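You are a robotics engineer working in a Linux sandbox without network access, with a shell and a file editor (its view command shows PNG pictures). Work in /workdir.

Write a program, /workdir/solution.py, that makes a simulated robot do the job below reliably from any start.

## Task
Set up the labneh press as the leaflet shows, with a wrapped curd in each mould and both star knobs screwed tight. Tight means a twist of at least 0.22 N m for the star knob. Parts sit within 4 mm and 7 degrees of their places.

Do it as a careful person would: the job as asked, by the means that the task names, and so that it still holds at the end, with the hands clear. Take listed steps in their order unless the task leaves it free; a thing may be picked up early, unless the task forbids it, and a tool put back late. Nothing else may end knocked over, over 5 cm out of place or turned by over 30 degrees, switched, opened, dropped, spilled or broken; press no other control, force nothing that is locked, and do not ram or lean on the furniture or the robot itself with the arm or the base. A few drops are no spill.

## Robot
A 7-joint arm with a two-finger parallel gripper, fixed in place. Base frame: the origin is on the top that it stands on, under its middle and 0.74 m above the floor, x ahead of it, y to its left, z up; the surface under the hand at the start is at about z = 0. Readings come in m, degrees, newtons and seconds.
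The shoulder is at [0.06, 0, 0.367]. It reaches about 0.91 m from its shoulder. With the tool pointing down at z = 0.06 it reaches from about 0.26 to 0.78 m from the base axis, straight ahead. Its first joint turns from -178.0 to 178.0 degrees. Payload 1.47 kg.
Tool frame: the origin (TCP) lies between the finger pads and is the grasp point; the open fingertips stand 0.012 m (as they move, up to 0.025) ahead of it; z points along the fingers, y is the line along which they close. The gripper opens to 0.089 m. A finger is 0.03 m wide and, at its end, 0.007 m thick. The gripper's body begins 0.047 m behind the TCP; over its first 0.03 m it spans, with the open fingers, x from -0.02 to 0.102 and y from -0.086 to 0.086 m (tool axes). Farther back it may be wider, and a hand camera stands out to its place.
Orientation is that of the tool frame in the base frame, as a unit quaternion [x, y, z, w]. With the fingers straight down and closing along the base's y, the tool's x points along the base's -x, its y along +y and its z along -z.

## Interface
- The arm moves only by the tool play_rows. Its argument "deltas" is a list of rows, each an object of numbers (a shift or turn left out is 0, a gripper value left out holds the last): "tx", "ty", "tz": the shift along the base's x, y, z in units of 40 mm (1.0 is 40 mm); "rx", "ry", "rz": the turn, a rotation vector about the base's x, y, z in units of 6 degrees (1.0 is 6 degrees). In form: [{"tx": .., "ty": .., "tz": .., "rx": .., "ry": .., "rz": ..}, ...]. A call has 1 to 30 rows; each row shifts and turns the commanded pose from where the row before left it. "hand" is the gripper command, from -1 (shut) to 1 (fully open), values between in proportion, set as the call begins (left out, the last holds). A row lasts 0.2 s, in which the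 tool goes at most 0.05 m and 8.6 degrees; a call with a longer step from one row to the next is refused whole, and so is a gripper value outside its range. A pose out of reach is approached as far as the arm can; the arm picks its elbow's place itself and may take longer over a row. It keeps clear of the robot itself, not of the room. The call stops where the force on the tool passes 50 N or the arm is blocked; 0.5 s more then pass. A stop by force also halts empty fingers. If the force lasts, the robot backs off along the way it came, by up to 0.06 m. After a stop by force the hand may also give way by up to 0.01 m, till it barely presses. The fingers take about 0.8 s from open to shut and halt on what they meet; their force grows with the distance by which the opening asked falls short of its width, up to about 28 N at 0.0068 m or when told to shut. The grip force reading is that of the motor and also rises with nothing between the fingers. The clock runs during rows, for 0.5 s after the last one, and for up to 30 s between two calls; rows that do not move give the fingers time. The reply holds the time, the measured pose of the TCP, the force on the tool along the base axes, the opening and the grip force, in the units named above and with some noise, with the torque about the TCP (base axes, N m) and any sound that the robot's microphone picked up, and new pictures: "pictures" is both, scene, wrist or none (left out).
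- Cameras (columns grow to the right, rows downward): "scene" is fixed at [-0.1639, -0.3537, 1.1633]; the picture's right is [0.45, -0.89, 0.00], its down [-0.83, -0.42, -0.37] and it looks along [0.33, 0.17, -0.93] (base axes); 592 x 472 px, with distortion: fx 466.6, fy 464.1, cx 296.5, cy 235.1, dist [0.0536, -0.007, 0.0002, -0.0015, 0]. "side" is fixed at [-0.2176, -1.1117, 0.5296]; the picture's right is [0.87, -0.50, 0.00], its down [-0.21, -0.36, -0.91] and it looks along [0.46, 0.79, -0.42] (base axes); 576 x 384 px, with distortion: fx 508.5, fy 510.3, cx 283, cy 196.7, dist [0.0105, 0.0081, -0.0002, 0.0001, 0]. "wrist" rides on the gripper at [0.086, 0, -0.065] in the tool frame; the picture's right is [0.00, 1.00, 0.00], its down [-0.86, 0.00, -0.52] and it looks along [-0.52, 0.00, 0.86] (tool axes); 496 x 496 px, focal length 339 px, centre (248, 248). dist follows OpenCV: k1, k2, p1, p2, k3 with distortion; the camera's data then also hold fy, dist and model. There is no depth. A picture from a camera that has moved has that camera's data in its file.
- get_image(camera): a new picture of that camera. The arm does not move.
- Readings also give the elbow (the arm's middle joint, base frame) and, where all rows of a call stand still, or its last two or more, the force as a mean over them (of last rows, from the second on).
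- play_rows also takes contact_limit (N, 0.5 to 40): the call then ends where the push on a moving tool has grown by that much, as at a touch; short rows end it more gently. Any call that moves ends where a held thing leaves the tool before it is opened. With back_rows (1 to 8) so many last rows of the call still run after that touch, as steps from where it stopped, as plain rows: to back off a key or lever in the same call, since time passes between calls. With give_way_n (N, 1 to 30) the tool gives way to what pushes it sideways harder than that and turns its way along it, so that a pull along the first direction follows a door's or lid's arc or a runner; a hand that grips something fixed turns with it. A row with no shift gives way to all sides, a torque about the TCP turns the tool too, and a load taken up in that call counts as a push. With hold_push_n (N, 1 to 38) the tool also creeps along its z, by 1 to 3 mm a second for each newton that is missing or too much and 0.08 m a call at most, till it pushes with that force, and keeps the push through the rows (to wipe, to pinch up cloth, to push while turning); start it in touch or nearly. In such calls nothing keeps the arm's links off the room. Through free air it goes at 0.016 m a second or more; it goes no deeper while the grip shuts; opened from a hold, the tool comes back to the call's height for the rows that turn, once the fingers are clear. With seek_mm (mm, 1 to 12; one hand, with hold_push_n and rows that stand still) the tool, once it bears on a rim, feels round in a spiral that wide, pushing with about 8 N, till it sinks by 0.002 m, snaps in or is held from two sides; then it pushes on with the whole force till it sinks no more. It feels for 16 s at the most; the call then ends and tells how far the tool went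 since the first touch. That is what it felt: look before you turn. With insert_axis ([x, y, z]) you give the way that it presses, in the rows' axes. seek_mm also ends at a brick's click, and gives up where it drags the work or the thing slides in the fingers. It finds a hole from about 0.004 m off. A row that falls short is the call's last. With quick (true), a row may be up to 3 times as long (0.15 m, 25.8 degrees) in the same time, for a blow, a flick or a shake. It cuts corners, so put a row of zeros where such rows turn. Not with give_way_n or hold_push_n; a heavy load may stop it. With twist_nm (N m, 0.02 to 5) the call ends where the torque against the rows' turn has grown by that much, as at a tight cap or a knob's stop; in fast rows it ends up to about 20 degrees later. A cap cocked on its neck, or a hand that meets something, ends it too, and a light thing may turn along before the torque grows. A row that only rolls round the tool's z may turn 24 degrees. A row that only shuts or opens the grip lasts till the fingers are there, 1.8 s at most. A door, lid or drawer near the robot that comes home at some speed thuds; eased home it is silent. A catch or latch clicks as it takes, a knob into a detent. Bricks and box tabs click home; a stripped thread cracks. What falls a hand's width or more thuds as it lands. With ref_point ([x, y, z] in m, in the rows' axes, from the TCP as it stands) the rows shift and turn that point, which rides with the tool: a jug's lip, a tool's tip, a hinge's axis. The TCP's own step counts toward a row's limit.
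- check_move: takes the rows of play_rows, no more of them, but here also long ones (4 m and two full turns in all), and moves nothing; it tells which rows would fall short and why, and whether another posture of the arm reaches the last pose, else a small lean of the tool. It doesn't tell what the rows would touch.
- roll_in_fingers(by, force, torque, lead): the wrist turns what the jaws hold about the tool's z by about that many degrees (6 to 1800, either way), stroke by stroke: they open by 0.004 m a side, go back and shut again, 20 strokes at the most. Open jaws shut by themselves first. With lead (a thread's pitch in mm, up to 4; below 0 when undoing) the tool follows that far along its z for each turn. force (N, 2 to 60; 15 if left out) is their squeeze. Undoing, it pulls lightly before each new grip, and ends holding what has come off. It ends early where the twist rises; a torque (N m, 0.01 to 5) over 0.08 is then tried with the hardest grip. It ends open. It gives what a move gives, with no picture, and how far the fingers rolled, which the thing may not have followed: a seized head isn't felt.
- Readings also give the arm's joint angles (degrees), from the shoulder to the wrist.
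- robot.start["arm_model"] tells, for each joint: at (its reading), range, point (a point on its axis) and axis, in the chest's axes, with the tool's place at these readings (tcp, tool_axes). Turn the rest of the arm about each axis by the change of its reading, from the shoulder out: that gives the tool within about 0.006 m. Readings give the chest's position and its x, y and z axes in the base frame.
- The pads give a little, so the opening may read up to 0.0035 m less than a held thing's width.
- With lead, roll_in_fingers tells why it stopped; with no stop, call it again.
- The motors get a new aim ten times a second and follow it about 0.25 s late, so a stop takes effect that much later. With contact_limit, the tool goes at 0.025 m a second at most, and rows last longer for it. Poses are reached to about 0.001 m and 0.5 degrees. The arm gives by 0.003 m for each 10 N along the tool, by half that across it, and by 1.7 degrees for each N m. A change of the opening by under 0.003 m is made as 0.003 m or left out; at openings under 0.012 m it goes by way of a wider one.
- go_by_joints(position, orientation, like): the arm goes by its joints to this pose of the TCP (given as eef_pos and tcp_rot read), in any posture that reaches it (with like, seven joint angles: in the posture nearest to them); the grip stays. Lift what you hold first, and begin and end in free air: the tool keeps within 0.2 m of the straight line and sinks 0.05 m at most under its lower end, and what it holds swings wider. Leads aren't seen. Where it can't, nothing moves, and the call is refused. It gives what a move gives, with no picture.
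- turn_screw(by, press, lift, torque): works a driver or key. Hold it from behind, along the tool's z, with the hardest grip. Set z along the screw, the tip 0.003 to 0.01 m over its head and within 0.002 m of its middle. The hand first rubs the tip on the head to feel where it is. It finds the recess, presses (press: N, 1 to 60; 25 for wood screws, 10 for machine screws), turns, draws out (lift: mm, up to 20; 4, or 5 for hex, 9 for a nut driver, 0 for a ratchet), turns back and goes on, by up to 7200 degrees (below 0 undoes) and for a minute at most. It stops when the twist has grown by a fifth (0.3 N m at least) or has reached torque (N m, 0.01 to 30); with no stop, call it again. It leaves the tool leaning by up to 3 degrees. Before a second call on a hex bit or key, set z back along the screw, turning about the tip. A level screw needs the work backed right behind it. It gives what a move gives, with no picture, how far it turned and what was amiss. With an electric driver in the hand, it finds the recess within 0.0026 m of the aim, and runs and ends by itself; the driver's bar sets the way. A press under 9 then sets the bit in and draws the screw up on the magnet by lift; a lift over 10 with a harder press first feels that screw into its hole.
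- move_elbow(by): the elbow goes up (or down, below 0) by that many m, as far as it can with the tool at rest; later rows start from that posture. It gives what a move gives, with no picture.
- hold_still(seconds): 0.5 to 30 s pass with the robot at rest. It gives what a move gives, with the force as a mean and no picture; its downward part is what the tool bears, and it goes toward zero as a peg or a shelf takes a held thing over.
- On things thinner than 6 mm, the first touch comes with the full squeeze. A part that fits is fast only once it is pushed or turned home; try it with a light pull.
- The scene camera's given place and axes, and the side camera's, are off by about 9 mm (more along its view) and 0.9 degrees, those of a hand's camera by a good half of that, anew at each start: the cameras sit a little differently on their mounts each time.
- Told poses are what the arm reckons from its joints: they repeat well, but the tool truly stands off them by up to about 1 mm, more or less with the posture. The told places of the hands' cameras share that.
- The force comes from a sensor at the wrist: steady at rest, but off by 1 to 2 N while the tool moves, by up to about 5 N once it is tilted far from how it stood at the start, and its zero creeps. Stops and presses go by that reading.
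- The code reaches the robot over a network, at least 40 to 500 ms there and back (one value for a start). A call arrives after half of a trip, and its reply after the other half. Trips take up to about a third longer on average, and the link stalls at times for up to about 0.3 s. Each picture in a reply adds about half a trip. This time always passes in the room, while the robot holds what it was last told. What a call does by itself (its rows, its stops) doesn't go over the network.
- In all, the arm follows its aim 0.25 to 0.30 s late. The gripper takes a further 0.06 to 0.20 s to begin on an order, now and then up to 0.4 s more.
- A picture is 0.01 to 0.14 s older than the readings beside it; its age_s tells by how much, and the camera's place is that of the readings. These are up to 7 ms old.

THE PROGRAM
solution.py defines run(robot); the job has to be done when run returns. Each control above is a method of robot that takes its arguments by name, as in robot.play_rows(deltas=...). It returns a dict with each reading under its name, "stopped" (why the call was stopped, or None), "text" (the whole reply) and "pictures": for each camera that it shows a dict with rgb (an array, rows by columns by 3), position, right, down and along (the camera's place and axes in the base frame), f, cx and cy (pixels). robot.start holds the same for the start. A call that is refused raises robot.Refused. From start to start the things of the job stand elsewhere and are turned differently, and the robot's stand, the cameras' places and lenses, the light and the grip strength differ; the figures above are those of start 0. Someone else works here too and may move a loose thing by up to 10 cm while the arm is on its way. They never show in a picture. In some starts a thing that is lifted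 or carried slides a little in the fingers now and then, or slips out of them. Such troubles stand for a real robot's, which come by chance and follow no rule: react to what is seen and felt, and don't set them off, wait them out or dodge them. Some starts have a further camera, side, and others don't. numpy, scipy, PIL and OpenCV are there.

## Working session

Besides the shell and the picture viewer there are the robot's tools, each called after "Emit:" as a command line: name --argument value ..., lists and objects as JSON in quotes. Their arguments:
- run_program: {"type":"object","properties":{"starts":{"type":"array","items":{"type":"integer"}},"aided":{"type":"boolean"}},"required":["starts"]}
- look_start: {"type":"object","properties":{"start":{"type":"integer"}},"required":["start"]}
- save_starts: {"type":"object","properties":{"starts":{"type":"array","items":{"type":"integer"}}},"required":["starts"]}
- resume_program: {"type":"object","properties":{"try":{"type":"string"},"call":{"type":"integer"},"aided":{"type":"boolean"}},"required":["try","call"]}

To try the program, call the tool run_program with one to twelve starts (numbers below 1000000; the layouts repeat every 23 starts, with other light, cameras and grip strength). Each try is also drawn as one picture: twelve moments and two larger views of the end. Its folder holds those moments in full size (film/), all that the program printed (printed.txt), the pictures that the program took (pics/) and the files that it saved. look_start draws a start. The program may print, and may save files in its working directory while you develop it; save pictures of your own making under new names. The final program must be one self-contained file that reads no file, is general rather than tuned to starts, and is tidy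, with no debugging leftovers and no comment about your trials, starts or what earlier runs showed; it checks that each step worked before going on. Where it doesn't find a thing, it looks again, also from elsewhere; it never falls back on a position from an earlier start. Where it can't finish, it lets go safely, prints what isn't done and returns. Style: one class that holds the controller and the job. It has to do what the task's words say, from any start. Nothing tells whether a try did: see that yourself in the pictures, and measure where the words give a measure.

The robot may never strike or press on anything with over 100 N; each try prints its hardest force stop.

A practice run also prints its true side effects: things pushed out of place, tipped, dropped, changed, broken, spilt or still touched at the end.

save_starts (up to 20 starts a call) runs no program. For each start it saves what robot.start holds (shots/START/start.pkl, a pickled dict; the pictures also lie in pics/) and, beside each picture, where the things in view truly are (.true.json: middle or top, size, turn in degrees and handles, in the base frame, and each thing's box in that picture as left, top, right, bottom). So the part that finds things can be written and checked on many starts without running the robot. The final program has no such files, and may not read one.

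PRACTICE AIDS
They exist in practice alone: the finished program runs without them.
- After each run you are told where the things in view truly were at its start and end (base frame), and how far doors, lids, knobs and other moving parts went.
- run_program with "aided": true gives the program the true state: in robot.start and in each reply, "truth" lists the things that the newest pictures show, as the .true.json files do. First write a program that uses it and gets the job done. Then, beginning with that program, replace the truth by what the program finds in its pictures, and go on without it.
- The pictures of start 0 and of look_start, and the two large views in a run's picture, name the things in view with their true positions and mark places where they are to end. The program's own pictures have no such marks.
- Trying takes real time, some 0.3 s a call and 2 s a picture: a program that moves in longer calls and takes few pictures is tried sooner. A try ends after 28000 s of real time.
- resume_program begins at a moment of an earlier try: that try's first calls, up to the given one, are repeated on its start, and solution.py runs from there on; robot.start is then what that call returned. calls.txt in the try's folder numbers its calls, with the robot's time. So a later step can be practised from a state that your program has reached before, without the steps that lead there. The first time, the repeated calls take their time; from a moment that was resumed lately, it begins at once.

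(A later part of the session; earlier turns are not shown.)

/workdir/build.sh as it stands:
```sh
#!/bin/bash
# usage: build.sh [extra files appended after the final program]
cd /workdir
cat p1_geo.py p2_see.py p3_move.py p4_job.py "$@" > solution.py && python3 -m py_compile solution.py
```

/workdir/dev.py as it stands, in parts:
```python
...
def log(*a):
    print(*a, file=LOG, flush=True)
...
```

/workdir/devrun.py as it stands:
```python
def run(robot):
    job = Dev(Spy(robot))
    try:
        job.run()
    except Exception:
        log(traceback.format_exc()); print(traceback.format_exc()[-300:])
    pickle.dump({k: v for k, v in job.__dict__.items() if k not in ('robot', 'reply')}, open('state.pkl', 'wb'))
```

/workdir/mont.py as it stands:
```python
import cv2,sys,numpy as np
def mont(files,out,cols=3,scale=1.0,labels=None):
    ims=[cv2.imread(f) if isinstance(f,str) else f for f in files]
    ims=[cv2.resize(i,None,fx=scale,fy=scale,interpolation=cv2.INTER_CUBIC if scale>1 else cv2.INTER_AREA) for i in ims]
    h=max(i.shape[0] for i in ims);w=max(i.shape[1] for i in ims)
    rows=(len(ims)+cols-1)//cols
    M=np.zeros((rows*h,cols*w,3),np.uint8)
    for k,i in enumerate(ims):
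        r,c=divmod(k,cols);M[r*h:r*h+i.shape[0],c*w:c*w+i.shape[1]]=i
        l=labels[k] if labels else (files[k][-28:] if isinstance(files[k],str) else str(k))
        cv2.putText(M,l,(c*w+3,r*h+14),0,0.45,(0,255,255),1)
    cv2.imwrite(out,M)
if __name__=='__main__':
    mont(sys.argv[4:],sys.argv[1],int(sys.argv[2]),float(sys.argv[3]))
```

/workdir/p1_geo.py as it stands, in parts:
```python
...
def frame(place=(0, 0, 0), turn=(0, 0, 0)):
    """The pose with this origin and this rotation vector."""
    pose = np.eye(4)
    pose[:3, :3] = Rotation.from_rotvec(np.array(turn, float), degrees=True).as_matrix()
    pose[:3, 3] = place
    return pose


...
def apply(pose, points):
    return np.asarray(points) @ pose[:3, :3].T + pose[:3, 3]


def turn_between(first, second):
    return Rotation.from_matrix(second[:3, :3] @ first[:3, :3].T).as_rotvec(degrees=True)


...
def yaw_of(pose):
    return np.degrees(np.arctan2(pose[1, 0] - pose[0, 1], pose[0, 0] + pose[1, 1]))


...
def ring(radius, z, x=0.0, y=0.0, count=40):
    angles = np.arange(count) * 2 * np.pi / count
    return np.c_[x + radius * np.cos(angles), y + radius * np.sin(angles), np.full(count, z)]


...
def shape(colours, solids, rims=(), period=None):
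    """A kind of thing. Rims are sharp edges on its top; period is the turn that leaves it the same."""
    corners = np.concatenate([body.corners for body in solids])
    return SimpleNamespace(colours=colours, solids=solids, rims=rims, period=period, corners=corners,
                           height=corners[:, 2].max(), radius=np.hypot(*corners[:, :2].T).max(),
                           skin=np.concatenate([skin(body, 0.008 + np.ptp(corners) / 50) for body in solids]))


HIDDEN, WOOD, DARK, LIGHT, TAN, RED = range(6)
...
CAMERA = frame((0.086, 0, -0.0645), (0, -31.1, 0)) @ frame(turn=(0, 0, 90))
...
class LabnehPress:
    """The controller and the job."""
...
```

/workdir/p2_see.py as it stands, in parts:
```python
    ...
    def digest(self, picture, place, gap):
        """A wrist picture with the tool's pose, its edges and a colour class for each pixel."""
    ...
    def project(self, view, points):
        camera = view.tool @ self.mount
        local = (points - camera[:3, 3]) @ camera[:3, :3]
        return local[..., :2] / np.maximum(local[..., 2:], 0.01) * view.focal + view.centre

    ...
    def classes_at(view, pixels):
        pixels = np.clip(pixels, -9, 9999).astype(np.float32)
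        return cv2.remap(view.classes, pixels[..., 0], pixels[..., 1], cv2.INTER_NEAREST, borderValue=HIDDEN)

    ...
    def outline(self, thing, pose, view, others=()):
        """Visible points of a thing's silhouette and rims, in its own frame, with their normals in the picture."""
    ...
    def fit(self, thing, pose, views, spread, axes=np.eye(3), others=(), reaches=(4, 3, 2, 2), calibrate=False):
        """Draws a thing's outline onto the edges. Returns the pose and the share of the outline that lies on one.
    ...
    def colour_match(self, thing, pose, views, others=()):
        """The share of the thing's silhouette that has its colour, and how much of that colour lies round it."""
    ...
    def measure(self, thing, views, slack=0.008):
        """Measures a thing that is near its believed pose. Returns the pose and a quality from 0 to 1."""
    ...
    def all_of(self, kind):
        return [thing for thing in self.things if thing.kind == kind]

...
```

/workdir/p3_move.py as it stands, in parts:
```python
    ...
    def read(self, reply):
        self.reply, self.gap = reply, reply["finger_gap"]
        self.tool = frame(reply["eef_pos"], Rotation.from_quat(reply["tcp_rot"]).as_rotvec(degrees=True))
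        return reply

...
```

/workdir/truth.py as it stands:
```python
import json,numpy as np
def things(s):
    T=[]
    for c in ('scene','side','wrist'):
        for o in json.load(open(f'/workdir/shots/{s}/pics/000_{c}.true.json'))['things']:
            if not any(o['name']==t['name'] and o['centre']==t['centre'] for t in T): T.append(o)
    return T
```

```bash
cd /workdir && grep -v '^  #\|^view' runs/009_start19/log.txt | cut -c1-170; grep -c . runs/009_start19/log.txt; grep '^  #' runs/009_start19/log.txt | sed -n '50,68p' | cut -c1-260
```

```text
mount [-1.6271  2.4987  3.4292] [ 0.0229 -0.3342  0.1045]
found base [ 0.4458 -0.1305 -0.    ] yaw 168.2 tilt 0.0 q 0.53 err [ 0.8 -0.5  0.5] true tilt 0 yaw -12.0
found leaflet [0.5586 0.3559 0.    ] yaw -84.4 tilt 0.0 q 0.30 err [ 3.6 -4.1 -0.5] true tilt 0 yaw -85.0
found mould [0.0991 0.3484 0.    ] yaw -0.0 tilt 0.0 q 0.87 err [0.1 0.4 0. ] true tilt 0 yaw 17.0
found collar [ 0.1036 -0.3401 -0.    ] yaw 0.0 tilt 0.0 q 0.87 err [ 0.6 -0.1 -0. ] true tilt 0 yaw -107.0
found bar [ 0.2942  0.2632 -0.    ] yaw 91.7 tilt 0.0 q 0.85 err [ 0.2  0.2 -0. ] true tilt 0 yaw -88.0
found mould [0.4613 0.0469 0.    ] yaw -0.0 tilt 0.0 q 0.84 err [ 1.3 -0.1  0. ] true tilt 0 yaw 177.0
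found plunger [ 0.3888  0.277  -0.    ] yaw -0.0 tilt 0.0 q 0.76 err [ 0.8 -0.  -0. ] true tilt 0 yaw -83.0
found collar [ 0.2315 -0.5516  0.    ] yaw 0.0 tilt 0.0 q 0.76 err [ 0.5 -0.6  0. ] true tilt 0 yaw -43.0
found plunger [ 0.1691  0.2292 -0.    ] yaw -0.0 tilt 0.0 q 0.74 err [ 0.1  0.2 -0. ] true tilt 0 yaw 73.0
found slate [ 0.3497 -0.3167 -0.    ] yaw 90.0 tilt 0.0 q 0.66 err [-0.3 -1.7 -0. ] true tilt 0 yaw -90.0
found curd [ 0.1006 -0.4129 -0.    ] yaw -0.0 tilt 0.0 q 0.65 err [-0.4 -0.9 -0. ] true tilt 0 yaw 157.0
found tray [ 0.2576  0.0367 -0.    ] yaw 6.8 tilt 0.0 q 0.53 err [-0.4  0.7 -0.2] true tilt 0 yaw 6.0
found curd [ 0.3548 -0.4376 -0.    ] yaw 0.0 tilt 0.0 q 0.50 err [-0.2 -0.6 -0. ] true tilt 0 yaw -162.0
found knob [ 0.1835 -0.2096  0.    ] yaw 10.1 tilt 0.0 q 0.36 err [-0.5  0.4  0. ] true tilt 0 yaw 163.0
found knob [ 0.4492 -0.3635  0.    ] yaw -31.1 tilt 0.0 q 0.36 err [ 0.2 -0.5  0. ] true tilt 0 yaw -4.0
hover tray [ 0.2576  0.0346 -0.    ] yaw 6.2 tilt 0.0 q 0.82 err [-0.4 -1.4 -0.2] true tilt 0 yaw 6.0
held tray [ 0.2574  0.0353 -0.    ] yaw 6.2 tilt 0.3 q 0.64 err [-0.7 -0.7 -0.2] true tilt 0 yaw 6.0
   in hand change [-0.41 -0.    0.25] [ 0.    0.44 -0.  ]
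held tray [ 0.4448 -0.1304  0.0594] yaw -11.9 tilt 0.5 q 0.76 err [-1.3 -0.3 -0.7] true tilt 0 yaw -12.0
   in hand change [-0.32 -0.    0.55] [0.   0.62 0.  ]
host base [ 0.4458 -0.1305 -0.    ] yaw 168.2 tilt 0.0 q 1.00 err [ 0.8 -0.5  0.5] true tilt 0 yaw -12.0
   host change [-0.   -0.01 -0.  ]
   aim error [ 0.07 -0.11 -0.2 ] [ 0.0963 -0.3569 -0.0949]
   contact stopped in row 7: the force on the tool changed by as much as was asked; the commanded pose now lies on the row's line, as far along as the tool got [0.57 0.29
placed tray [ 0.4443 -0.1309  0.024 ] yaw -12.3 tilt 0.0 q 0.64 err [-0.7 -0.9 -0.2] true tilt 0 yaw -12.0
   placed change [-1.48 -0.41 -0.  ]
hover mould [0.4603 0.0464 0.    ] yaw -0.0 tilt 0.0 q 0.94 err [ 0.3 -0.6  0. ] true tilt 0 yaw 177.0
held mould [0.4603 0.0465 0.0002] yaw -0.1 tilt 0.2 q 0.90 err [0.4 0.5 0.2] true tilt 0 yaw 177.0
   in hand change [-0.03  0.    0.03] [-0.   -0.22 -0.  ]
held mould [ 0.4081 -0.123   0.0653] yaw -27.2 tilt 0.3 q 0.85 err [ 0.2 -0.1  0.3] true tilt 0 yaw 150.0
   in hand change [-0.  0.  0.] [ 0.   -0.21 -0.  ]
host tray [ 0.4444 -0.1306  0.024 ] yaw -12.6 tilt 0.0 q 0.68 err [-0.6 -0.6 -0.2] true tilt 0 yaw -12.0
   host change [ 0.06  0.27 -0.  ]
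   aim error [0.17 0.41 0.3 ] [-0.0367 -0.137   0.1443]
   contact stopped in row 10: the force on the tool changed by as much as was asked; the commanded pose now lies on the row's line, as far along as the tool got [0.37 0.0
placed mould [ 0.4071 -0.1228  0.026 ] yaw -27.6 tilt 0.0 q 0.42 err [-1.9  0.2 -2. ] true tilt 0 yaw 149.0
   placed change [-1.17 -0.21  0.  ]
hover mould [0.0994 0.348  0.    ] yaw 0.0 tilt 0.0 q 0.95 err [0.4 0.  0. ] true tilt 0 yaw 17.0
held mould [0.1    0.3474 0.0004] yaw -0.0 tilt 0.6 q 0.86 err [-0.   0.7  0.4] true tilt 0 yaw 17.0
   in hand change [0.13 0.   0.04] [-0.   -0.05 -0.  ]
held mould [ 0.4805 -0.1388  0.066 ] yaw -147.6 tilt 0.4 q 0.87 err [0.4 0.2 0. ] true tilt 0 yaw -131.0
   in hand change [0.14 0.   0.07] [-0.   -0.02 -0.  ]
host tray [ 0.4455 -0.1288  0.024 ] yaw -12.3 tilt 0.0 q 0.73 err [ 0.5  1.2 -0.2] true tilt 0 yaw -12.0
   host change [ 1.11  1.87 -0.  ]
   aim error [ 0.41 -0.35  0.  ] [-0.0075  0.0724 -0.0209]
   contact stopped in row 10: the force on the tool changed by as much as was asked; the commanded pose now lies on the row's line, as far along as the tool got [ 0.61 -0
placed mould [ 0.4805 -0.1365  0.026 ] yaw -147.3 tilt 0.0 q 0.54 err [-1.5  0.5 -2. ] true tilt 0 yaw -131.0
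   placed change [-1.13  0.14  0.  ]
hover curd [ 0.3551 -0.4377 -0.    ] yaw -0.0 tilt 0.0 q 0.66 err [ 0.1 -0.7 -0. ] true tilt 0 yaw -162.0
held curd [ 0.3537 -0.4354 -0.0018] yaw -0.6 tilt 1.4 q 0.69 err [-1.1  1.1 -1.8] true tilt 0 yaw -162.0
   in hand change [-2.8   0.    1.75] [ 0.   -1.41 -0.  ]
held curd [ 0.4045 -0.1218  0.1005] yaw 47.3 tilt 1.3 q 0.68 err [-1.   0.2 -1.5] true tilt 0 yaw -114.0
   in hand change [-2.56 -0.    1.65] [ 0.   -1.24 -0.  ]
host mould [ 0.4075 -0.1228  0.026 ] yaw -27.6 tilt 0.0 q 0.66 err [-1.5 -0.8 -2. ] true tilt 0 yaw 149.0
   host change [ 0.45 -0.03  0.  ]
   aim error [ 0.44 -0.72  0.1 ] [0.2626 0.2755 0.3417]
   contact None [ 0.44  0.68 31.7 ]
placed curd [ 0.4075 -0.1228  0.029 ] yaw 47.4 tilt 0.0 q 0.00 err [ 0.5 -2.8 -4. ] true tilt 0 yaw -115.0
   placed change [0. 0. 0.]
hover curd [ 0.1008 -0.4124 -0.    ] yaw 0.0 tilt 0.0 q 0.73 err [-0.2 -0.4 -0. ] true tilt 0 yaw 157.0
held curd [ 0.1003 -0.41   -0.0018] yaw -0.0 tilt 1.2 q 0.60 err [ 0.3  1.6 -1.8] true tilt 0 yaw 157.0
   in hand change [-2.53 -0.    2.33] [ 0.   -1.17  0.  ]
held curd [ 0.4787 -0.1368  0.0993] yaw 77.5 tilt 1.1 q 0.61 err [-0.9  0.3 -1.8] true tilt 0 yaw -125.0
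   in hand change [-2.22 -0.    2.14] [-0.   -1.12  0.  ]
host mould [ 0.4811 -0.1375  0.026 ] yaw -147.3 tilt 0.0 q 0.52 err [-0.9 -0.5 -2. ] true tilt 0 yaw -131.0
   host change [ 0.62 -0.94  0.  ]
   aim error [ 0.03 -0.23 -0.3 ] [ 0.2549 -0.1684  0.3759]
   contact None [ 0.13 -0.53 31.1 ]
placed curd [ 0.4811 -0.1375  0.029 ] yaw 77.7 tilt 0.0 q 0.00 err [-0.9 -2.5 -4. ] true tilt 0 yaw -126.0
   placed change [0. 0. 0.]
hover plunger [ 0.3886  0.2773 -0.    ] yaw -0.0 tilt 0.0 q 0.83 err [ 0.6  0.3 -0. ] true tilt 0 yaw -83.0
held plunger [ 0.3884  0.2773 -0.0001] yaw -0.5 tilt 0.2 q 0.80 err [ 0.3  0.3 -0.1] true tilt 0 yaw -83.0
   in hand change [-0.12  0.    0.19] [-0.    0.25 -0.  ]
held plunger [ 0.4077 -0.123   0.101 ] yaw -57.3 tilt 0.3 q 0.75 err [-0.2  0.1 -0. ] true tilt 1 yaw -140.0
   in hand change [-0.07  0.    0.16] [-0.    0.21 -0.  ]
host mould [ 0.4073 -0.1217  0.026 ] yaw -27.6 tilt 0.0 q 0.59 err [-0.7 -0.7 -2. ] true tilt 0 yaw 149.0
   host change [-0.26  1.12  0.  ]
   aim error [-0.27 -0.27 -0.1 ] [-0.1844 -0.2557 -0.2516]
   contact stopped in row 7: the force on the tool changed by as much as was asked; the commanded pose now lies on the row's line, as far along as the tool got [ 0.33 -0.
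placed plunger [ 0.4046 -0.1216  0.069 ] yaw -57.6 tilt 0.0 q 0.77 err [-2.4  0.4 -3. ] true tilt 0 yaw -140.0
   placed change [-2.71  0.13  0.  ]
hover plunger [0.1693 0.2292 0.    ] yaw -0.0 tilt 0.0 q 0.86 err [0.3 0.2 0. ] true tilt 0 yaw 73.0
held plunger [0.1693 0.2294 0.0002] yaw 0.0 tilt 0.1 q 0.76 err [0.2 0.4 0.2] true tilt 0 yaw 73.0
   in hand change [ 0.07  0.   -0.21] [-0.    0.13  0.  ]
Traceback (most recent call last):
  File "solution.py", line 874, in run
    job.run()
    ~~~~~~~^^
  File "solution.py", line 813, in run
    self.place(mould, frame((0, 0, MOULD_FLOOR + 0.04)), 0.013)
    ~~~~~~~~~~^^^^^^^^^^^^^^^^^^^^^^^^^^^^^^^^^^^^^^^^^^^^^^^^^
  File "solution.py", line 766, in place
    seat = seat @ self.carry(shifted(host.pose @ seat, (0, 0, short)), rise - short,
                  ~~~~~~~~~~^^^^^^^^^^^^^^^^^^^^^^^^^^^^^^^^^^^^^^^^^^^^^^^^^^^^^^^^
  File "solution.py", line 762, in carry
    raise Trouble(f"the place of the {thing.kind} is out of reach")
<run_path>.Trouble: the place of the plunger is out of reach

291
  #70 t128 play11 {'contact_limit': 5} [0.4549, -0.0893, 0.0592] F [-0.5, -0.3, -0.6] g 0.0028 25.4 q [4, 24, -13, 141, 19, 16, -15] {'stopped': "stopped in row 7: the force on the tool changed by as much as was asked; the commanded pose now lies on the row's 
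  #71 t129 play1 {'hand': -0.6224719101123596} [0.4542, -0.0899, 0.0595] F [-0.1, -0.2, -0.3] g 0.0168 0.1 q [4, 24, -13, 141, 19, 16, -15] {'mean force': [-0.27, -0.2, -0.1], "joints allow a turn about the tool's z of": [220.0, -220.0]}
  #72 t130 play6  [0.4544, -0.09, 0.105] F [-0.1, -0.5, -0.1] g 0.0168 0.1 q [7, 16, -18, 142, 13, 24, -11] {'mean force': [-0.17, -0.31, 0.07], "joints allow a turn about the tool's z of": [220.0, -220.0]}
  #73 t131 play1 {'pictures': 'wrist'} [0.4544, -0.09, 0.1049] F [0.1, -0.3, 0.0] g 0.0168 0.0 q [7, 16, -18, 142, 13, 24, -11] {'mean force': [-0.07, -0.37, -0.02], "joints allow a turn about the tool's z of": [220.0, -220.0]}
  #74 t133 play1 {'hand': 0.752808988764045} [0.4544, -0.09, 0.1049] F [-0.1, -0.3, -0.1] g 0.0776 0.0 q [7, 16, -18, 142, 13, 24, -11] {'mean force': [-0.07, -0.39, -0.02], "joints allow a turn about the tool's z of": [220.0, -220.0]}
  #76 t136 play7  [0.4611, 0.047, 0.1124] F [0.0, -0.8, 0.2] g 0.0776 0.1 q [20, 14, -13, 143, 7, 24, 2] {'mean force': [0.04, -0.27, 0.06], "joints allow a turn about the tool's z of": [210.0, -230.0]}
  #77 t137 play1 {'pictures': 'wrist'} [0.4611, 0.0469, 0.1123] F [0.3, -0.7, 0.0] g 0.0776 0.0 q [20, 14, -13, 143, 7, 24, 2] {'mean force': [0.03, -0.55, 0.06], "joints allow a turn about the tool's z of": [210.0, -230.0]}
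  #78 t138 play1 {'hand': 0.752808988764045} [0.4611, 0.0469, 0.1123] F [-0.3, -0.7, 0.0] g 0.0776 0.0 q [20, 14, -13, 143, 7, 24, 2] {'mean force': [0.05, -0.53, 0.07], "joints allow a turn about the tool's z of": [210.0, -230.0]}
  #79 t140 play4  [0.4608, 0.0463, 0.0965] F [0.1, -0.5, 0.2] g 0.0776 0.1 q [20, 16, -12, 143, 9, 22, 0] {'mean force': [0.14, -0.34, 0.03], "joints allow a turn about the tool's z of": [210.0, -230.0]}
  #80 t143 play12 {'contact_limit': 6} [0.4597, 0.0466, 0.0513] F [-0.1, -0.5, 0.4] g 0.0776 0.0 q [16, 25, -8, 142, 13, 14, -3] {'mean force': [0.04, -0.57, 0.16], "joints allow a turn about the tool's z of": [220.0, -230.0]}
  #81 t144 play1 {'hand': -1.0} [0.4597, 0.0466, 0.0515] F [0.0, -0.5, 0.3] g 0.058 27.6 q [16, 25, -8, 142, 13, 14, -3] {'mean force': [-0.04, -0.57, 0.41], "joints allow a turn about the tool's z of": [220.0, -230.0]}
  #82 t146 play2  [0.4597, 0.0466, 0.0515] F [0.1, -0.6, 0.5] g 0.058 27.5 q [16, 25, -8, 142, 13, 14, -3] {'mean force': [-0.05, -0.59, 0.43], "joints allow a turn about the tool's z of": [220.0, -230.0]}
  #83 t146 play1 {'pictures': 'wrist'} [0.4597, 0.0466, 0.0515] F [-0.1, -0.5, 0.4] g 0.058 27.4 q [16, 25, -8, 142, 13, 14, -3] {'mean force': [-0.03, -0.6, 0.41], "joints allow a turn about the tool's z of": [220.0, -230.0]}
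  #84 t149 play8  [0.4603, 0.0468, 0.102] F [0.1, -0.3, -0.4] g 0.058 27.8 q [20, 15, -12, 143, 8, 22, 1] {'mean force': [-0.06, -0.46, -0.17], "joints allow a turn about the tool's z of": [210.0, -230.0]}
  #86 t152 play11  [0.4076, -0.1227, 0.1166] F [0.1, -0.1, 0.0] g 0.058 28.1 q [7, 8, -24, 150, 9, 23, 1] {'mean force': [0.18, -0.31, -0.04], "joints allow a turn about the tool's z of": [210.0, -180.0]}
  #87 t153 play1 {'pictures': 'wrist'} [0.4076, -0.1227, 0.1166] F [0.3, -0.2, 0.0] g 0.058 27.5 q [7, 8, -24, 150, 9, 23, 1] {'mean force': [0.14, -0.19, 0.04], "joints allow a turn about the tool's z of": [210.0, -180.0]}
  #88 t155 play4  [0.4079, -0.1218, 0.1016] F [-0.3, -0.4, -0.2] g 0.058 27.8 q [6, 12, -23, 150, 13, 20, -1] {'mean force': [0.2, -0.39, -0.25], "joints allow a turn about the tool's z of": [210.0, -230.0]}
  #89 t157 play13 {'contact_limit': 5} [0.4081, -0.1222, 0.0795] F [0.0, -0.7, 0.8] g 0.058 27.6 q [3, 16, -18, 149, 18, 16, -5] {'stopped': "stopped in row 10: the force on the tool changed by as much as was asked; the commanded pose now lies on the row's lin
  #90 t158 play1 {'hand': 0.6179775280898878} [0.4081, -0.1222, 0.0794] F [0.2, -0.5, 0.3] g 0.072 0.3 q [3, 16, -18, 149, 18, 16, -5] {'mean force': [0.18, -0.46, 0.45], "joints allow a turn about the tool's z of": [210.0, -230.0]}
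```

View /workdir/runs/009_start19/film.png

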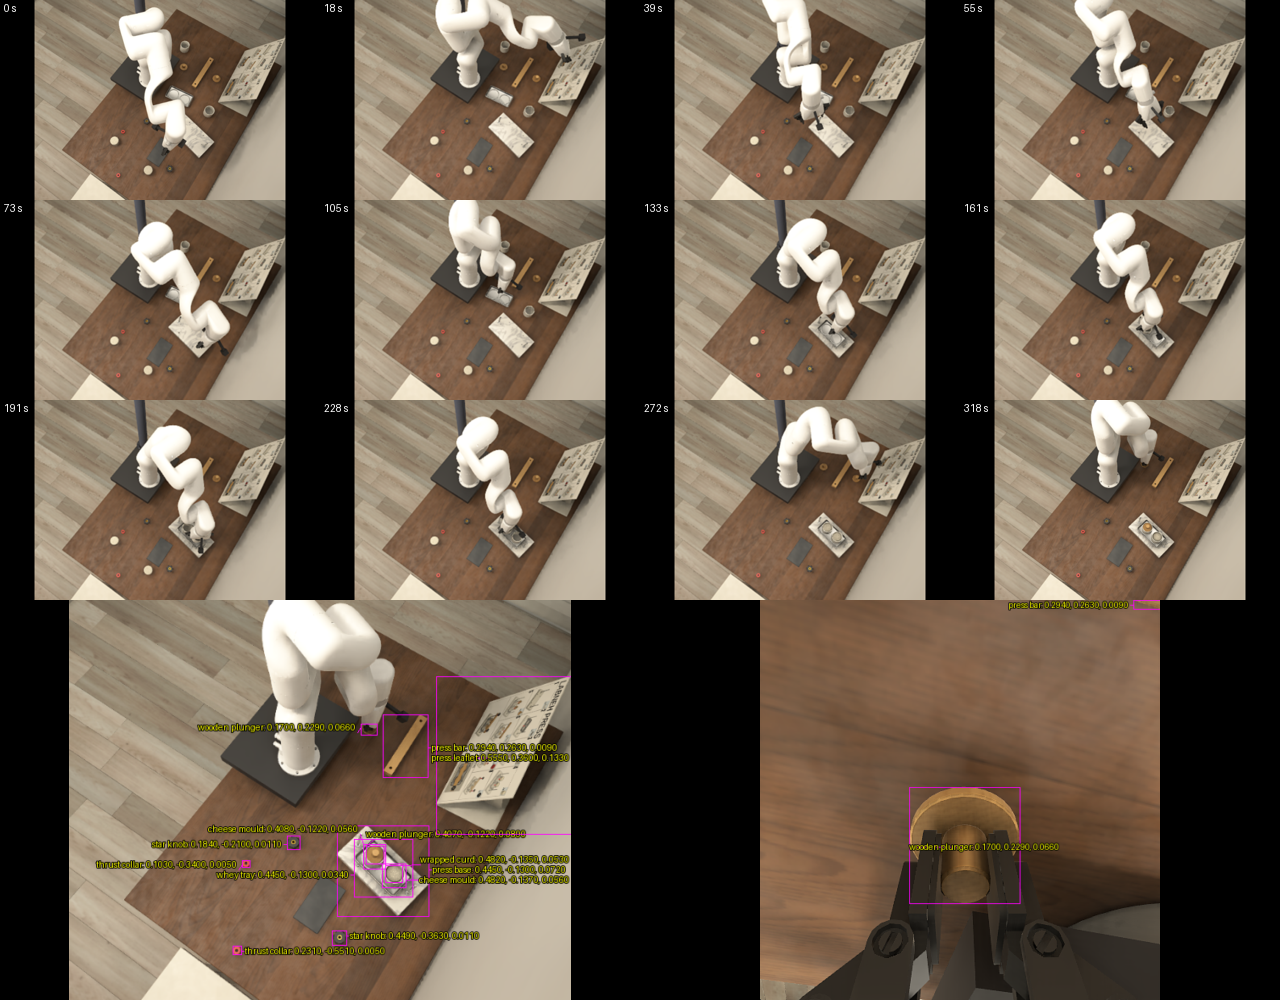

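```bash
cd /workdir
tail -22 runs/009_start19/log.txt | head -10 | cut -c1-330; grep 'contact stopped' runs/009_start19/log.txt | sed 's/.*tool got//'; grep -n "check" runs/009_start19/log.txt | cut -c1-250 | head; grep "hand': 0\.0\|hand': -0\.0" -A2 runs/009_start19/log.txt | cut -c1-200 | head -8; python3 mont.py /tmp/m.png 4 0.62 $(ls runs/009_start19/o*.jpg | head -20)
```

```text
  #177 t314 play2  [0.169, 0.2293, 0.0422] F [0.2, 0.0, 0.5] g 0.0196 27.7 q [59, 16, -8, 166, -51, -3, 88] {'mean force': [0.45, -0.05, 0.34], "joints allow a turn about the tool's z of": [20.0, -50.0]}
  #178 t315 play1 {'pictures': 'wrist'} [0.169, 0.2293, 0.0422] F [0.5, 0.1, 0.4] g 0.0196 27.8 q [59, 16, -8, 166, -51, -3, 88] {'mean force': [0.47, -0.03, 0.32], "joints allow a turn about the tool's z of": [20.0, -50.0]}
view 43
held plunger [0.1693 0.2294 0.0002] yaw 0.0 tilt 0.1 q 0.76 err [0.2 0.4 0.2] true tilt 0 yaw 73.0
   in hand change [ 0.07  0.   -0.21] [-0.    0.13  0.  ]
  #179 t318 play8  [0.1701, 0.229, 0.0914] F [0.5, 0.3, 0.2] g 0.0196 27.7 q [24, -3, 44, 172, 11, 10, 42] {'mean force': [0.43, 0.08, 0.35], "joints allow a turn about the tool's z of": [20.0, -220.0]}
Traceback (most recent call last):
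  File "solution.py", line 874, in run
    job.run()
    ~~~~~~~^^
--
  #138 t246 play1 {'hand': 0.0} [0.1003, -0.4118, 0.0478] F [0.2, 0.1, 0.9] g 0.0452 1.9 q [-54, 30, -25, 137, 39, 20, -23] {'stopped': 'stopped in row 1: the held thing left the tool; the commanded p
  #139 t247 play2  [0.1002, -0.4118, 0.0478] F [0.2, -0.1, 0.6] g 0.0452 1.0 q [-54, 30, -25, 137, 39, 20, -23] {'mean force': [0.17, 0.04, 0.78], "joints allow a turn about the tool's z of": [220.0, 
  #140 t248 play1 {'pictures': 'wrist'} [0.1002, -0.4118, 0.0478] F [0.3, -0.2, 1.0] g 0.0452 1.4 q [-54, 30, -25, 137, 39, 20, -23] {'mean force': [0.18, 0.03, 0.81], "joints allow a turn about the t
--
```

View /tmp/m.png

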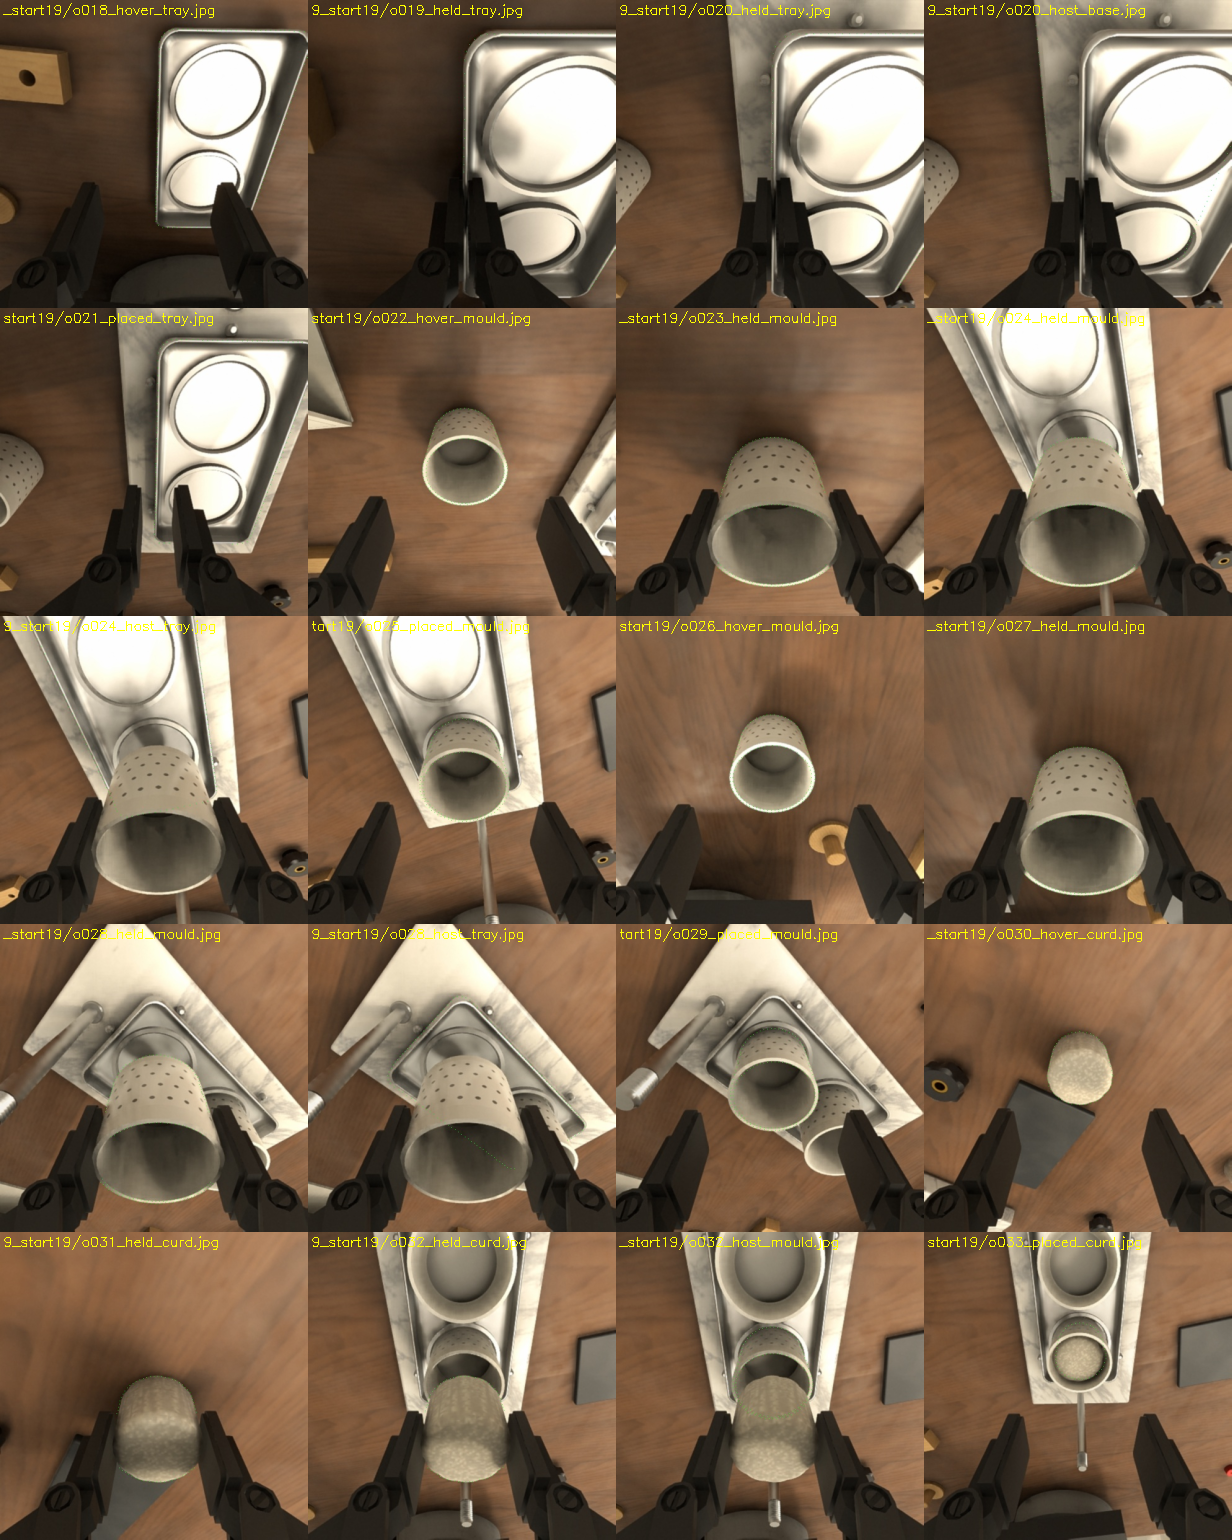

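```bash
cd /workdir && tail -3 runs/009_start19/calls.txt | cut -c1-150; python3 -c "import numpy as np;print(np.load('he19.npy'))"; cat > tl.py <<'EOF'
import sys,time,pickle,glob
from truth import things
src=open('/workdir/p1_geo.py').read()+open('/workdir/p2_see.py').read()+open('/workdir/p3_move.py').read()+open('/workdir/p4_job.py').read()
exec(src)
from mont import mont
np.set_printoptions(precision=4,suppress=True,linewidth=150)
def log(*a): pass
def new(start=0):
    j=LabnehPress(SimpleNamespace(start=pickle.load(open(f'/workdir/shots/{start}/start.pkl','rb'))));j.note=lambda *a,**k:None;return j
def load(j,f,state=False):
    p=pickle.load(open(f,'rb'));v=j.digest(p,p['tcp'],p['gap']);v.p=p;v.rgb=p['rgb']
    if state:
        j.mount=p['mount'].copy();j.tool=v.tool;j.gap=p['gap']
        j.things=[SimpleNamespace(kind=k,pose=q,placed=False) for k,q in p['things']]
    return v
def T(kind,pose): return SimpleNamespace(kind=kind,pose=pose,placed=False)
def draw(j,v,items,scale=2,crop=None):
    im=cv2.resize(np.ascontiguousarray(v.rgb[...,::-1]),None,fx=scale,fy=scale,interpolation=cv2.INTER_CUBIC);P=[]
    for it in items:
        pts=it if isinstance(it,np.ndarray) else apply(it.pose,j.outline(it,it.pose,v)[0])
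        px=(j.project(v,pts)+.5)*scale-.5;P.append(px)
        for x,y in px: cv2.circle(im,(int(round(x)),int(round(y))),1 if scale>1.5 else 0,(0,255,0),-1)
    if crop and len(np.concatenate(P)):
        c=np.concatenate(P).mean(0).astype(int).clip(crop//2,496*scale-crop//2).astype(int);im=im[c[1]-crop//2:c[1]+crop//2,c[0]-crop//2:c[0]+crop//2]
    return im
PAL=np.array([[0,0,0],[40,70,120],[90,90,90],[230,230,230],[0,200,255],[0,0,255]],np.uint8)
EOF
python3 - <<'EOF'
from tl import *
j=new();ims=[]
for n in (18,21):
    v=load(j,f'runs/009_start19/v{n:03d}.pkl',True)
    t=j.all_of('tray')[0]
    if n==21: t.pose=frame((.445,-.130,.024),(0,0,-12))
    t.pose,q=j.measure(t,[v],.004);print(t.pose[:3,3],q)
    im=draw(j,v,[t,apply(t.pose,np.concatenate([ring(r,z,x) for r,z in ((.0305,.004),(.0305,.007),(.034,.007)) for x in (-.037,.037)]))],2.4)
    ims.append(im[80:960,500:])
mont(ims,'/tmp/m.png',2)
EOF
```

```text
177 314.5 s play_rows
178 315.3 s play_rows
179 317.7 s play_rows
[-2.17860926e-03  1.68373797e-03  2.29183408e-03 -8.49163717e-03
  5.50415469e-04 -1.25946923e-07  2.70486173e-07  0.00000000e+00]
[ 0.2567  0.0348 -0.    ] 0.5813955317696983
[ 0.4444 -0.1304  0.024 ] 0.0002063330571214235
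```

View /tmp/m.png

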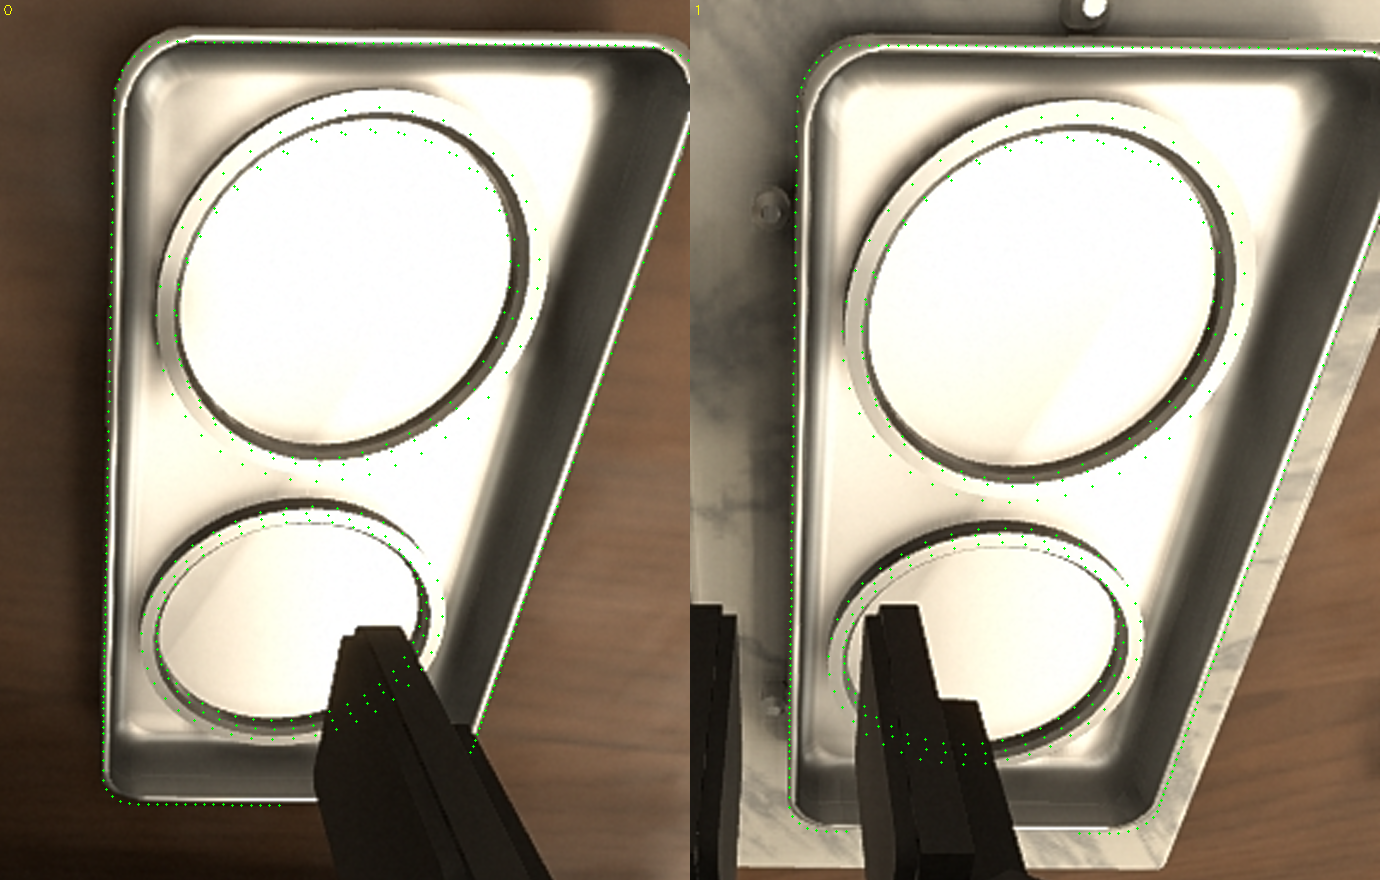

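```bash
cd /workdir && ls runs/007_start19/ | tr '\n' ' ' | cut -c1-300; python3 - <<'EOF'
from tl import *
j=new()
B=[load(j,f'runs/007_start19/base{k}.pkl') for k in range(10)]
b=T('base',frame((.445,-.13,0),(0,0,-12)));j.things=[b]
for _ in range(2): b.pose,q=j.fit(b,b.pose,B,(.005,.005,0,0,0,3),reaches=(9,6,4,3,2,2),calibrate=True)
print(b.pose[:3,3],yaw_of(b.pose),q,(np.linalg.inv(CAMERA)@j.mount)[:3,3]*1000,turn_between(CAMERA,j.mount))
np.save('mount19.npy',j.mount)
V=[load(j,f'runs/007_start19/tray{k}.pkl') for k in range(5)]
t=T('tray',frame((.258,.036,0),(0,0,6)));t.pose,q=j.fit(t,t.pose,V,(.002,.002,0,0,0,2));print(t.pose[:3,3],yaw_of(t.pose),q)
def strength(loop):
    s=0
    for v in V:
        px=j.project(v,apply(t.pose,loop));d=np.roll(px,-1,0)-np.roll(px,1,0);n=d[:,::-1]*[1,-1]/np.linalg.norm(d,axis=1)[:,None]
        c=lambda p:np.stack([map_coordinates(v.image[...,k],[p[:,1],p[:,0]],order=1,mode='nearest') for k in range(3)],1)
        g=np.linalg.norm(c(px+.5*n)-c(px-.5*n),axis=1)*(j.classes_at(v,px[None])[0]!=HIDDEN);s+=(g/(g+20)).mean()
    return s/len(V)
import matplotlib;matplotlib.use('Agg');import matplotlib.pyplot as plt
f,a=plt.subplots(1,3,figsize=(15,5))
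rs=np.arange(27,37,.2);zs=np.arange(-2,12,.25)
a[0].imshow([[strength(ring(r/1000,z/1000,.037,count=90))+strength(ring(r/1000,z/1000,-.037,count=90)) for r in rs] for z in zs],origin='lower',extent=(27,37,-2,12))
ds=np.arange(-7,3,.2);zs=np.arange(-2,24,.25)
def strength2(loops):
    s=0
    for loop in loops:
      for v in V:
        px=j.project(v,apply(t.pose,loop));d=np.gradient(px,axis=0);n=d[:,::-1]*[1,-1]/np.linalg.norm(d,axis=1)[:,None]
        c=lambda p:np.stack([map_coordinates(v.image[...,k],[p[:,1],p[:,0]],order=1,mode='nearest') for k in range(3)],1)
        g=np.linalg.norm(c(px+.5*n)-c(px-.5*n),axis=1)*(j.classes_at(v,px[None])[0]!=HIDDEN);s+=(g/(g+20)).mean()
    return s
u=np.linspace(-1,1,30)
a[1].imshow([[strength2([np.c_[u*.065,np.full(30,s*(.0425+d/1000)),np.full(30,z/1000)] for s in (1,-1)]) for d in ds] for z in zs],origin='lower',extent=(-7,3,-2,24))
a[2].imshow([[strength2([np.c_[np.full(30,s*(.08+d/1000)),u*.03,np.full(30,z/1000)] for s in (1,-1)]) for d in ds] for z in zs],origin='lower',extent=(-7,3,-2,24))
plt.tight_layout();plt.savefig('/tmp/m.png',dpi=80)
EOF
```

```text
bar0.pkl bar0.png bar1.pkl bar1.png bar2.pkl bar2.png bar3.pkl bar3.png bar4.pkl bar4.png base0.pkl base0.png base1.pkl base1.png base2.pkl base2.png base3.pkl base3.png base4.pkl base4.png base5.pkl base5.png base6.pkl base6.png base7.pkl base7.png base8.pkl base8.png base9.pkl base9.png calls.txt 
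[ 0.4458 -0.1306  0.    ] -11.539971247748372 0.9235262878385555 [-2.3361  2.422   3.1848] [ 0.0199 -0.3455 -0.1647]
[0.2581 0.0355 0.    ] 6.460469057325169 0.9205933682373473Traceback (most recent call last):
  File "<stdin>", line 17, in <module>
ModuleNotFoundError: No module named 'matplotlib'
```

View /tmp/m.png

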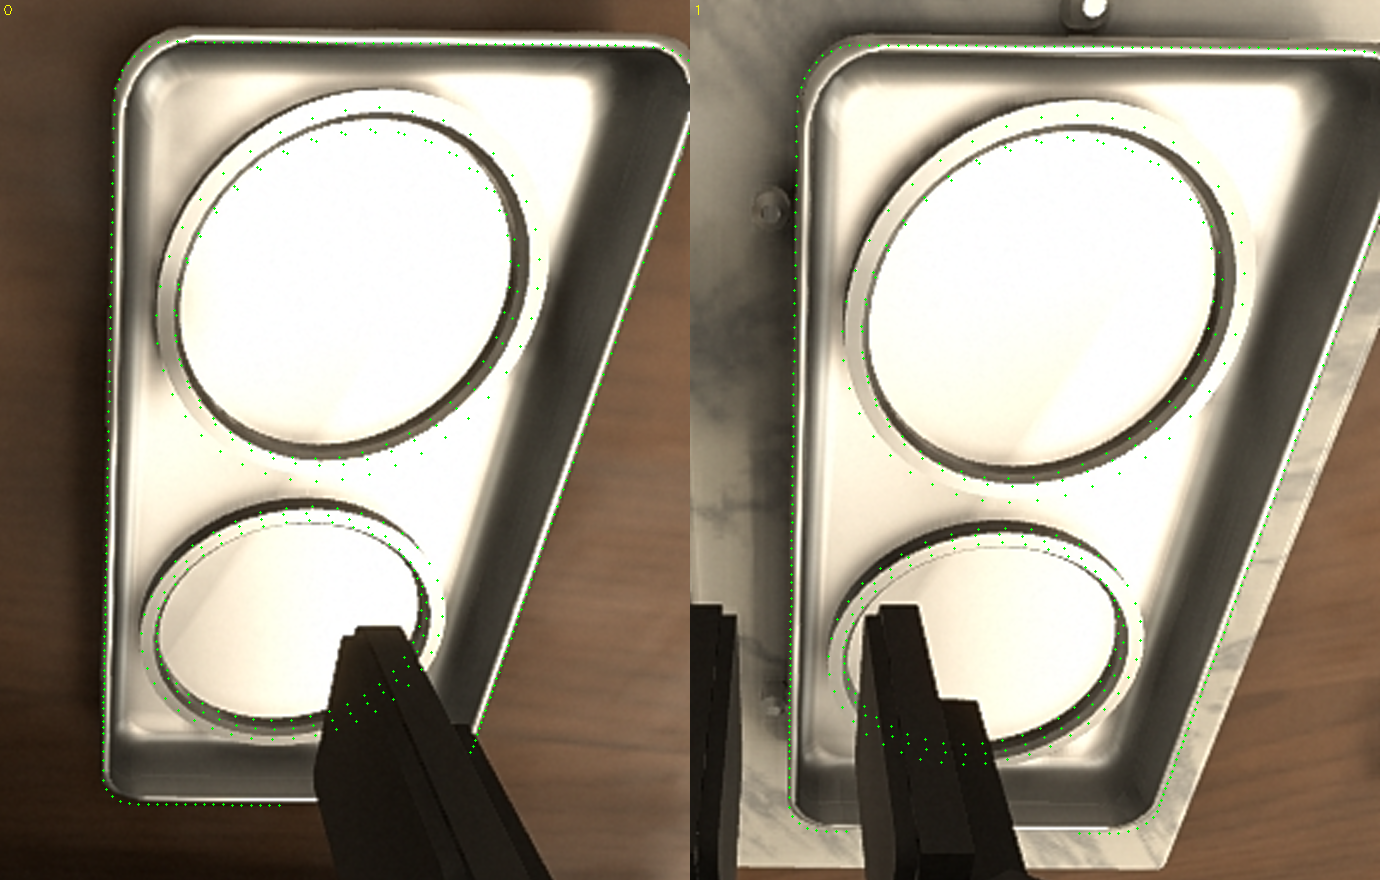

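```bash
cd /workdir && python3 - <<'EOF'
from tl import *
j=new();j.mount=np.load('mount19.npy')
V=[load(j,f'runs/007_start19/tray{k}.pkl') for k in range(5)]
t=T('tray',frame((.258,.036,0),(0,0,6)));t.pose,q=j.fit(t,t.pose,V,(.002,.002,0,0,0,2))
def st(loops):
    s=0
    for loop in loops:
      for v in V:
        px=j.project(v,apply(t.pose,loop));d=np.gradient(px,axis=0);n=d[:,::-1]*[1,-1]/np.linalg.norm(d,axis=1)[:,None]
        c=lambda p:np.stack([map_coordinates(v.image[...,k],[p[:,1],p[:,0]],order=1,mode='nearest') for k in range(3)],1)
        g=np.linalg.norm(c(px+.5*n)-c(px-.5*n),axis=1)*(j.classes_at(v,px[None])[0]!=HIDDEN);s+=(g/(g+20)).mean()
    return s
def plot(f,xs,zs):
    A=np.array([[f(x/1000,z/1000) for x in xs] for z in zs]);A=(255*(A-A.min())/np.ptp(A)).astype(np.uint8)
    im=cv2.applyColorMap(cv2.resize(A[::-1],None,fx=7,fy=7,interpolation=cv2.INTER_CUBIC),cv2.COLORMAP_VIRIDIS)
    for i,x in enumerate(xs):
        if abs(x-round(x))<1e-6: cv2.putText(im,str(round(x)),(i*7-2,im.shape[0]-4),0,.35,(255,255,255))
    for i,z in enumerate(zs[::-1]):
        if abs(z-round(z))<1e-6: cv2.putText(im,str(round(z)),(0,i*7+7),0,.35,(255,255,255))
    return im
u=np.linspace(-1,1,30);zs=np.arange(-2,23,.25)
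mont([plot(lambda r,z:st([ring(r,z,x,count=90) for x in (.037,-.037)]),np.arange(27,38,.25),zs),
plot(lambda d,z:st([np.c_[u*.065,np.full(30,s*(.0425+d)),np.full(30,z)] for s in (1,-1)]),np.arange(-8,3,.25),zs),
plot(lambda d,z:st([np.c_[np.full(30,s*(.08+d)),u*.03,np.full(30,z)] for s in (1,-1)]),np.arange(-8,3,.25),zs)],'/tmp/m.png',3)
EOF
```

```text
(no output)
```

View /tmp/m.png

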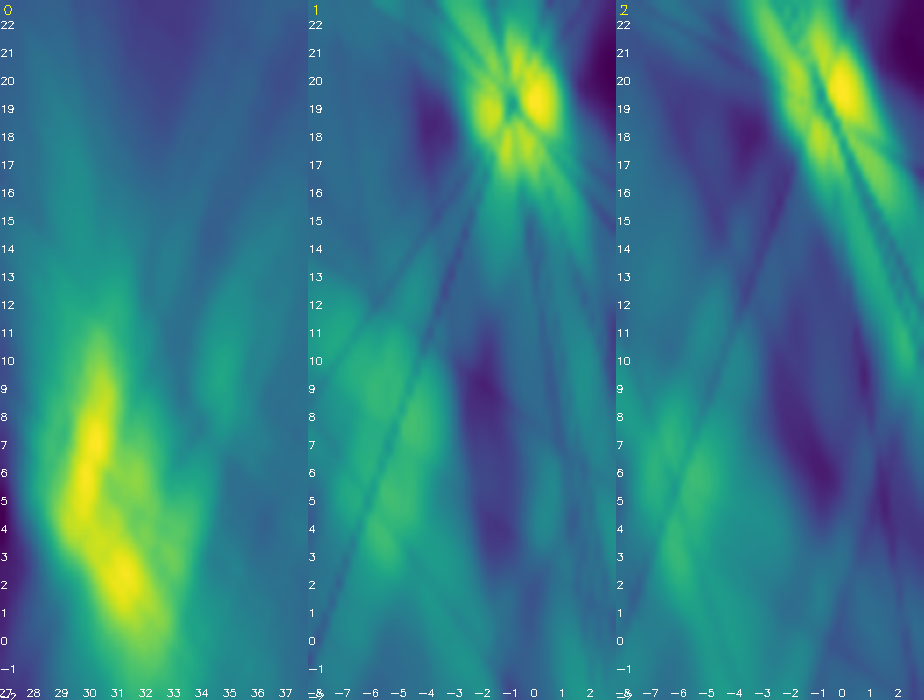

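```bash
cd /workdir && python3 - <<'EOF'
from tl import *
j=new();j.mount=np.load('mount19.npy');ims=[]
for kind,name,c in (('curd','curd',(.355,-.437)),('knob','knob',(.184,-.21)),('knob','knob',(.449,-.363)),('curd','curd',(.101,-.412))):
    V=[load(j,f'runs/007_start19/{name}{k}.pkl') for k in range(5)]
    t=T(kind,frame((*c,0)))
    px=j.project(V[0],t.pose[:3,3])
    if abs(px-248).max()>90: continue
    t.pose,q=j.measure(t,V,.004);print(kind,t.pose[:3,3],q,j.colour_match(t,t.pose,V))
    ims+=[draw(j,v,[t],4 if kind=='knob' else 2.8,400) for v in V[:3]]
mont(ims,'/tmp/m.png',3)
EOF
```

```text
curd [ 0.3553 -0.4375 -0.    ] 0.641298353890544 (np.float64(0.7830138383440347), np.float64(0.0))
knob [ 0.4493 -0.3632 -0.    ] 0.25454630522366956 (np.float64(0.7026087651312373), np.float64(0.045081967213114756))
```

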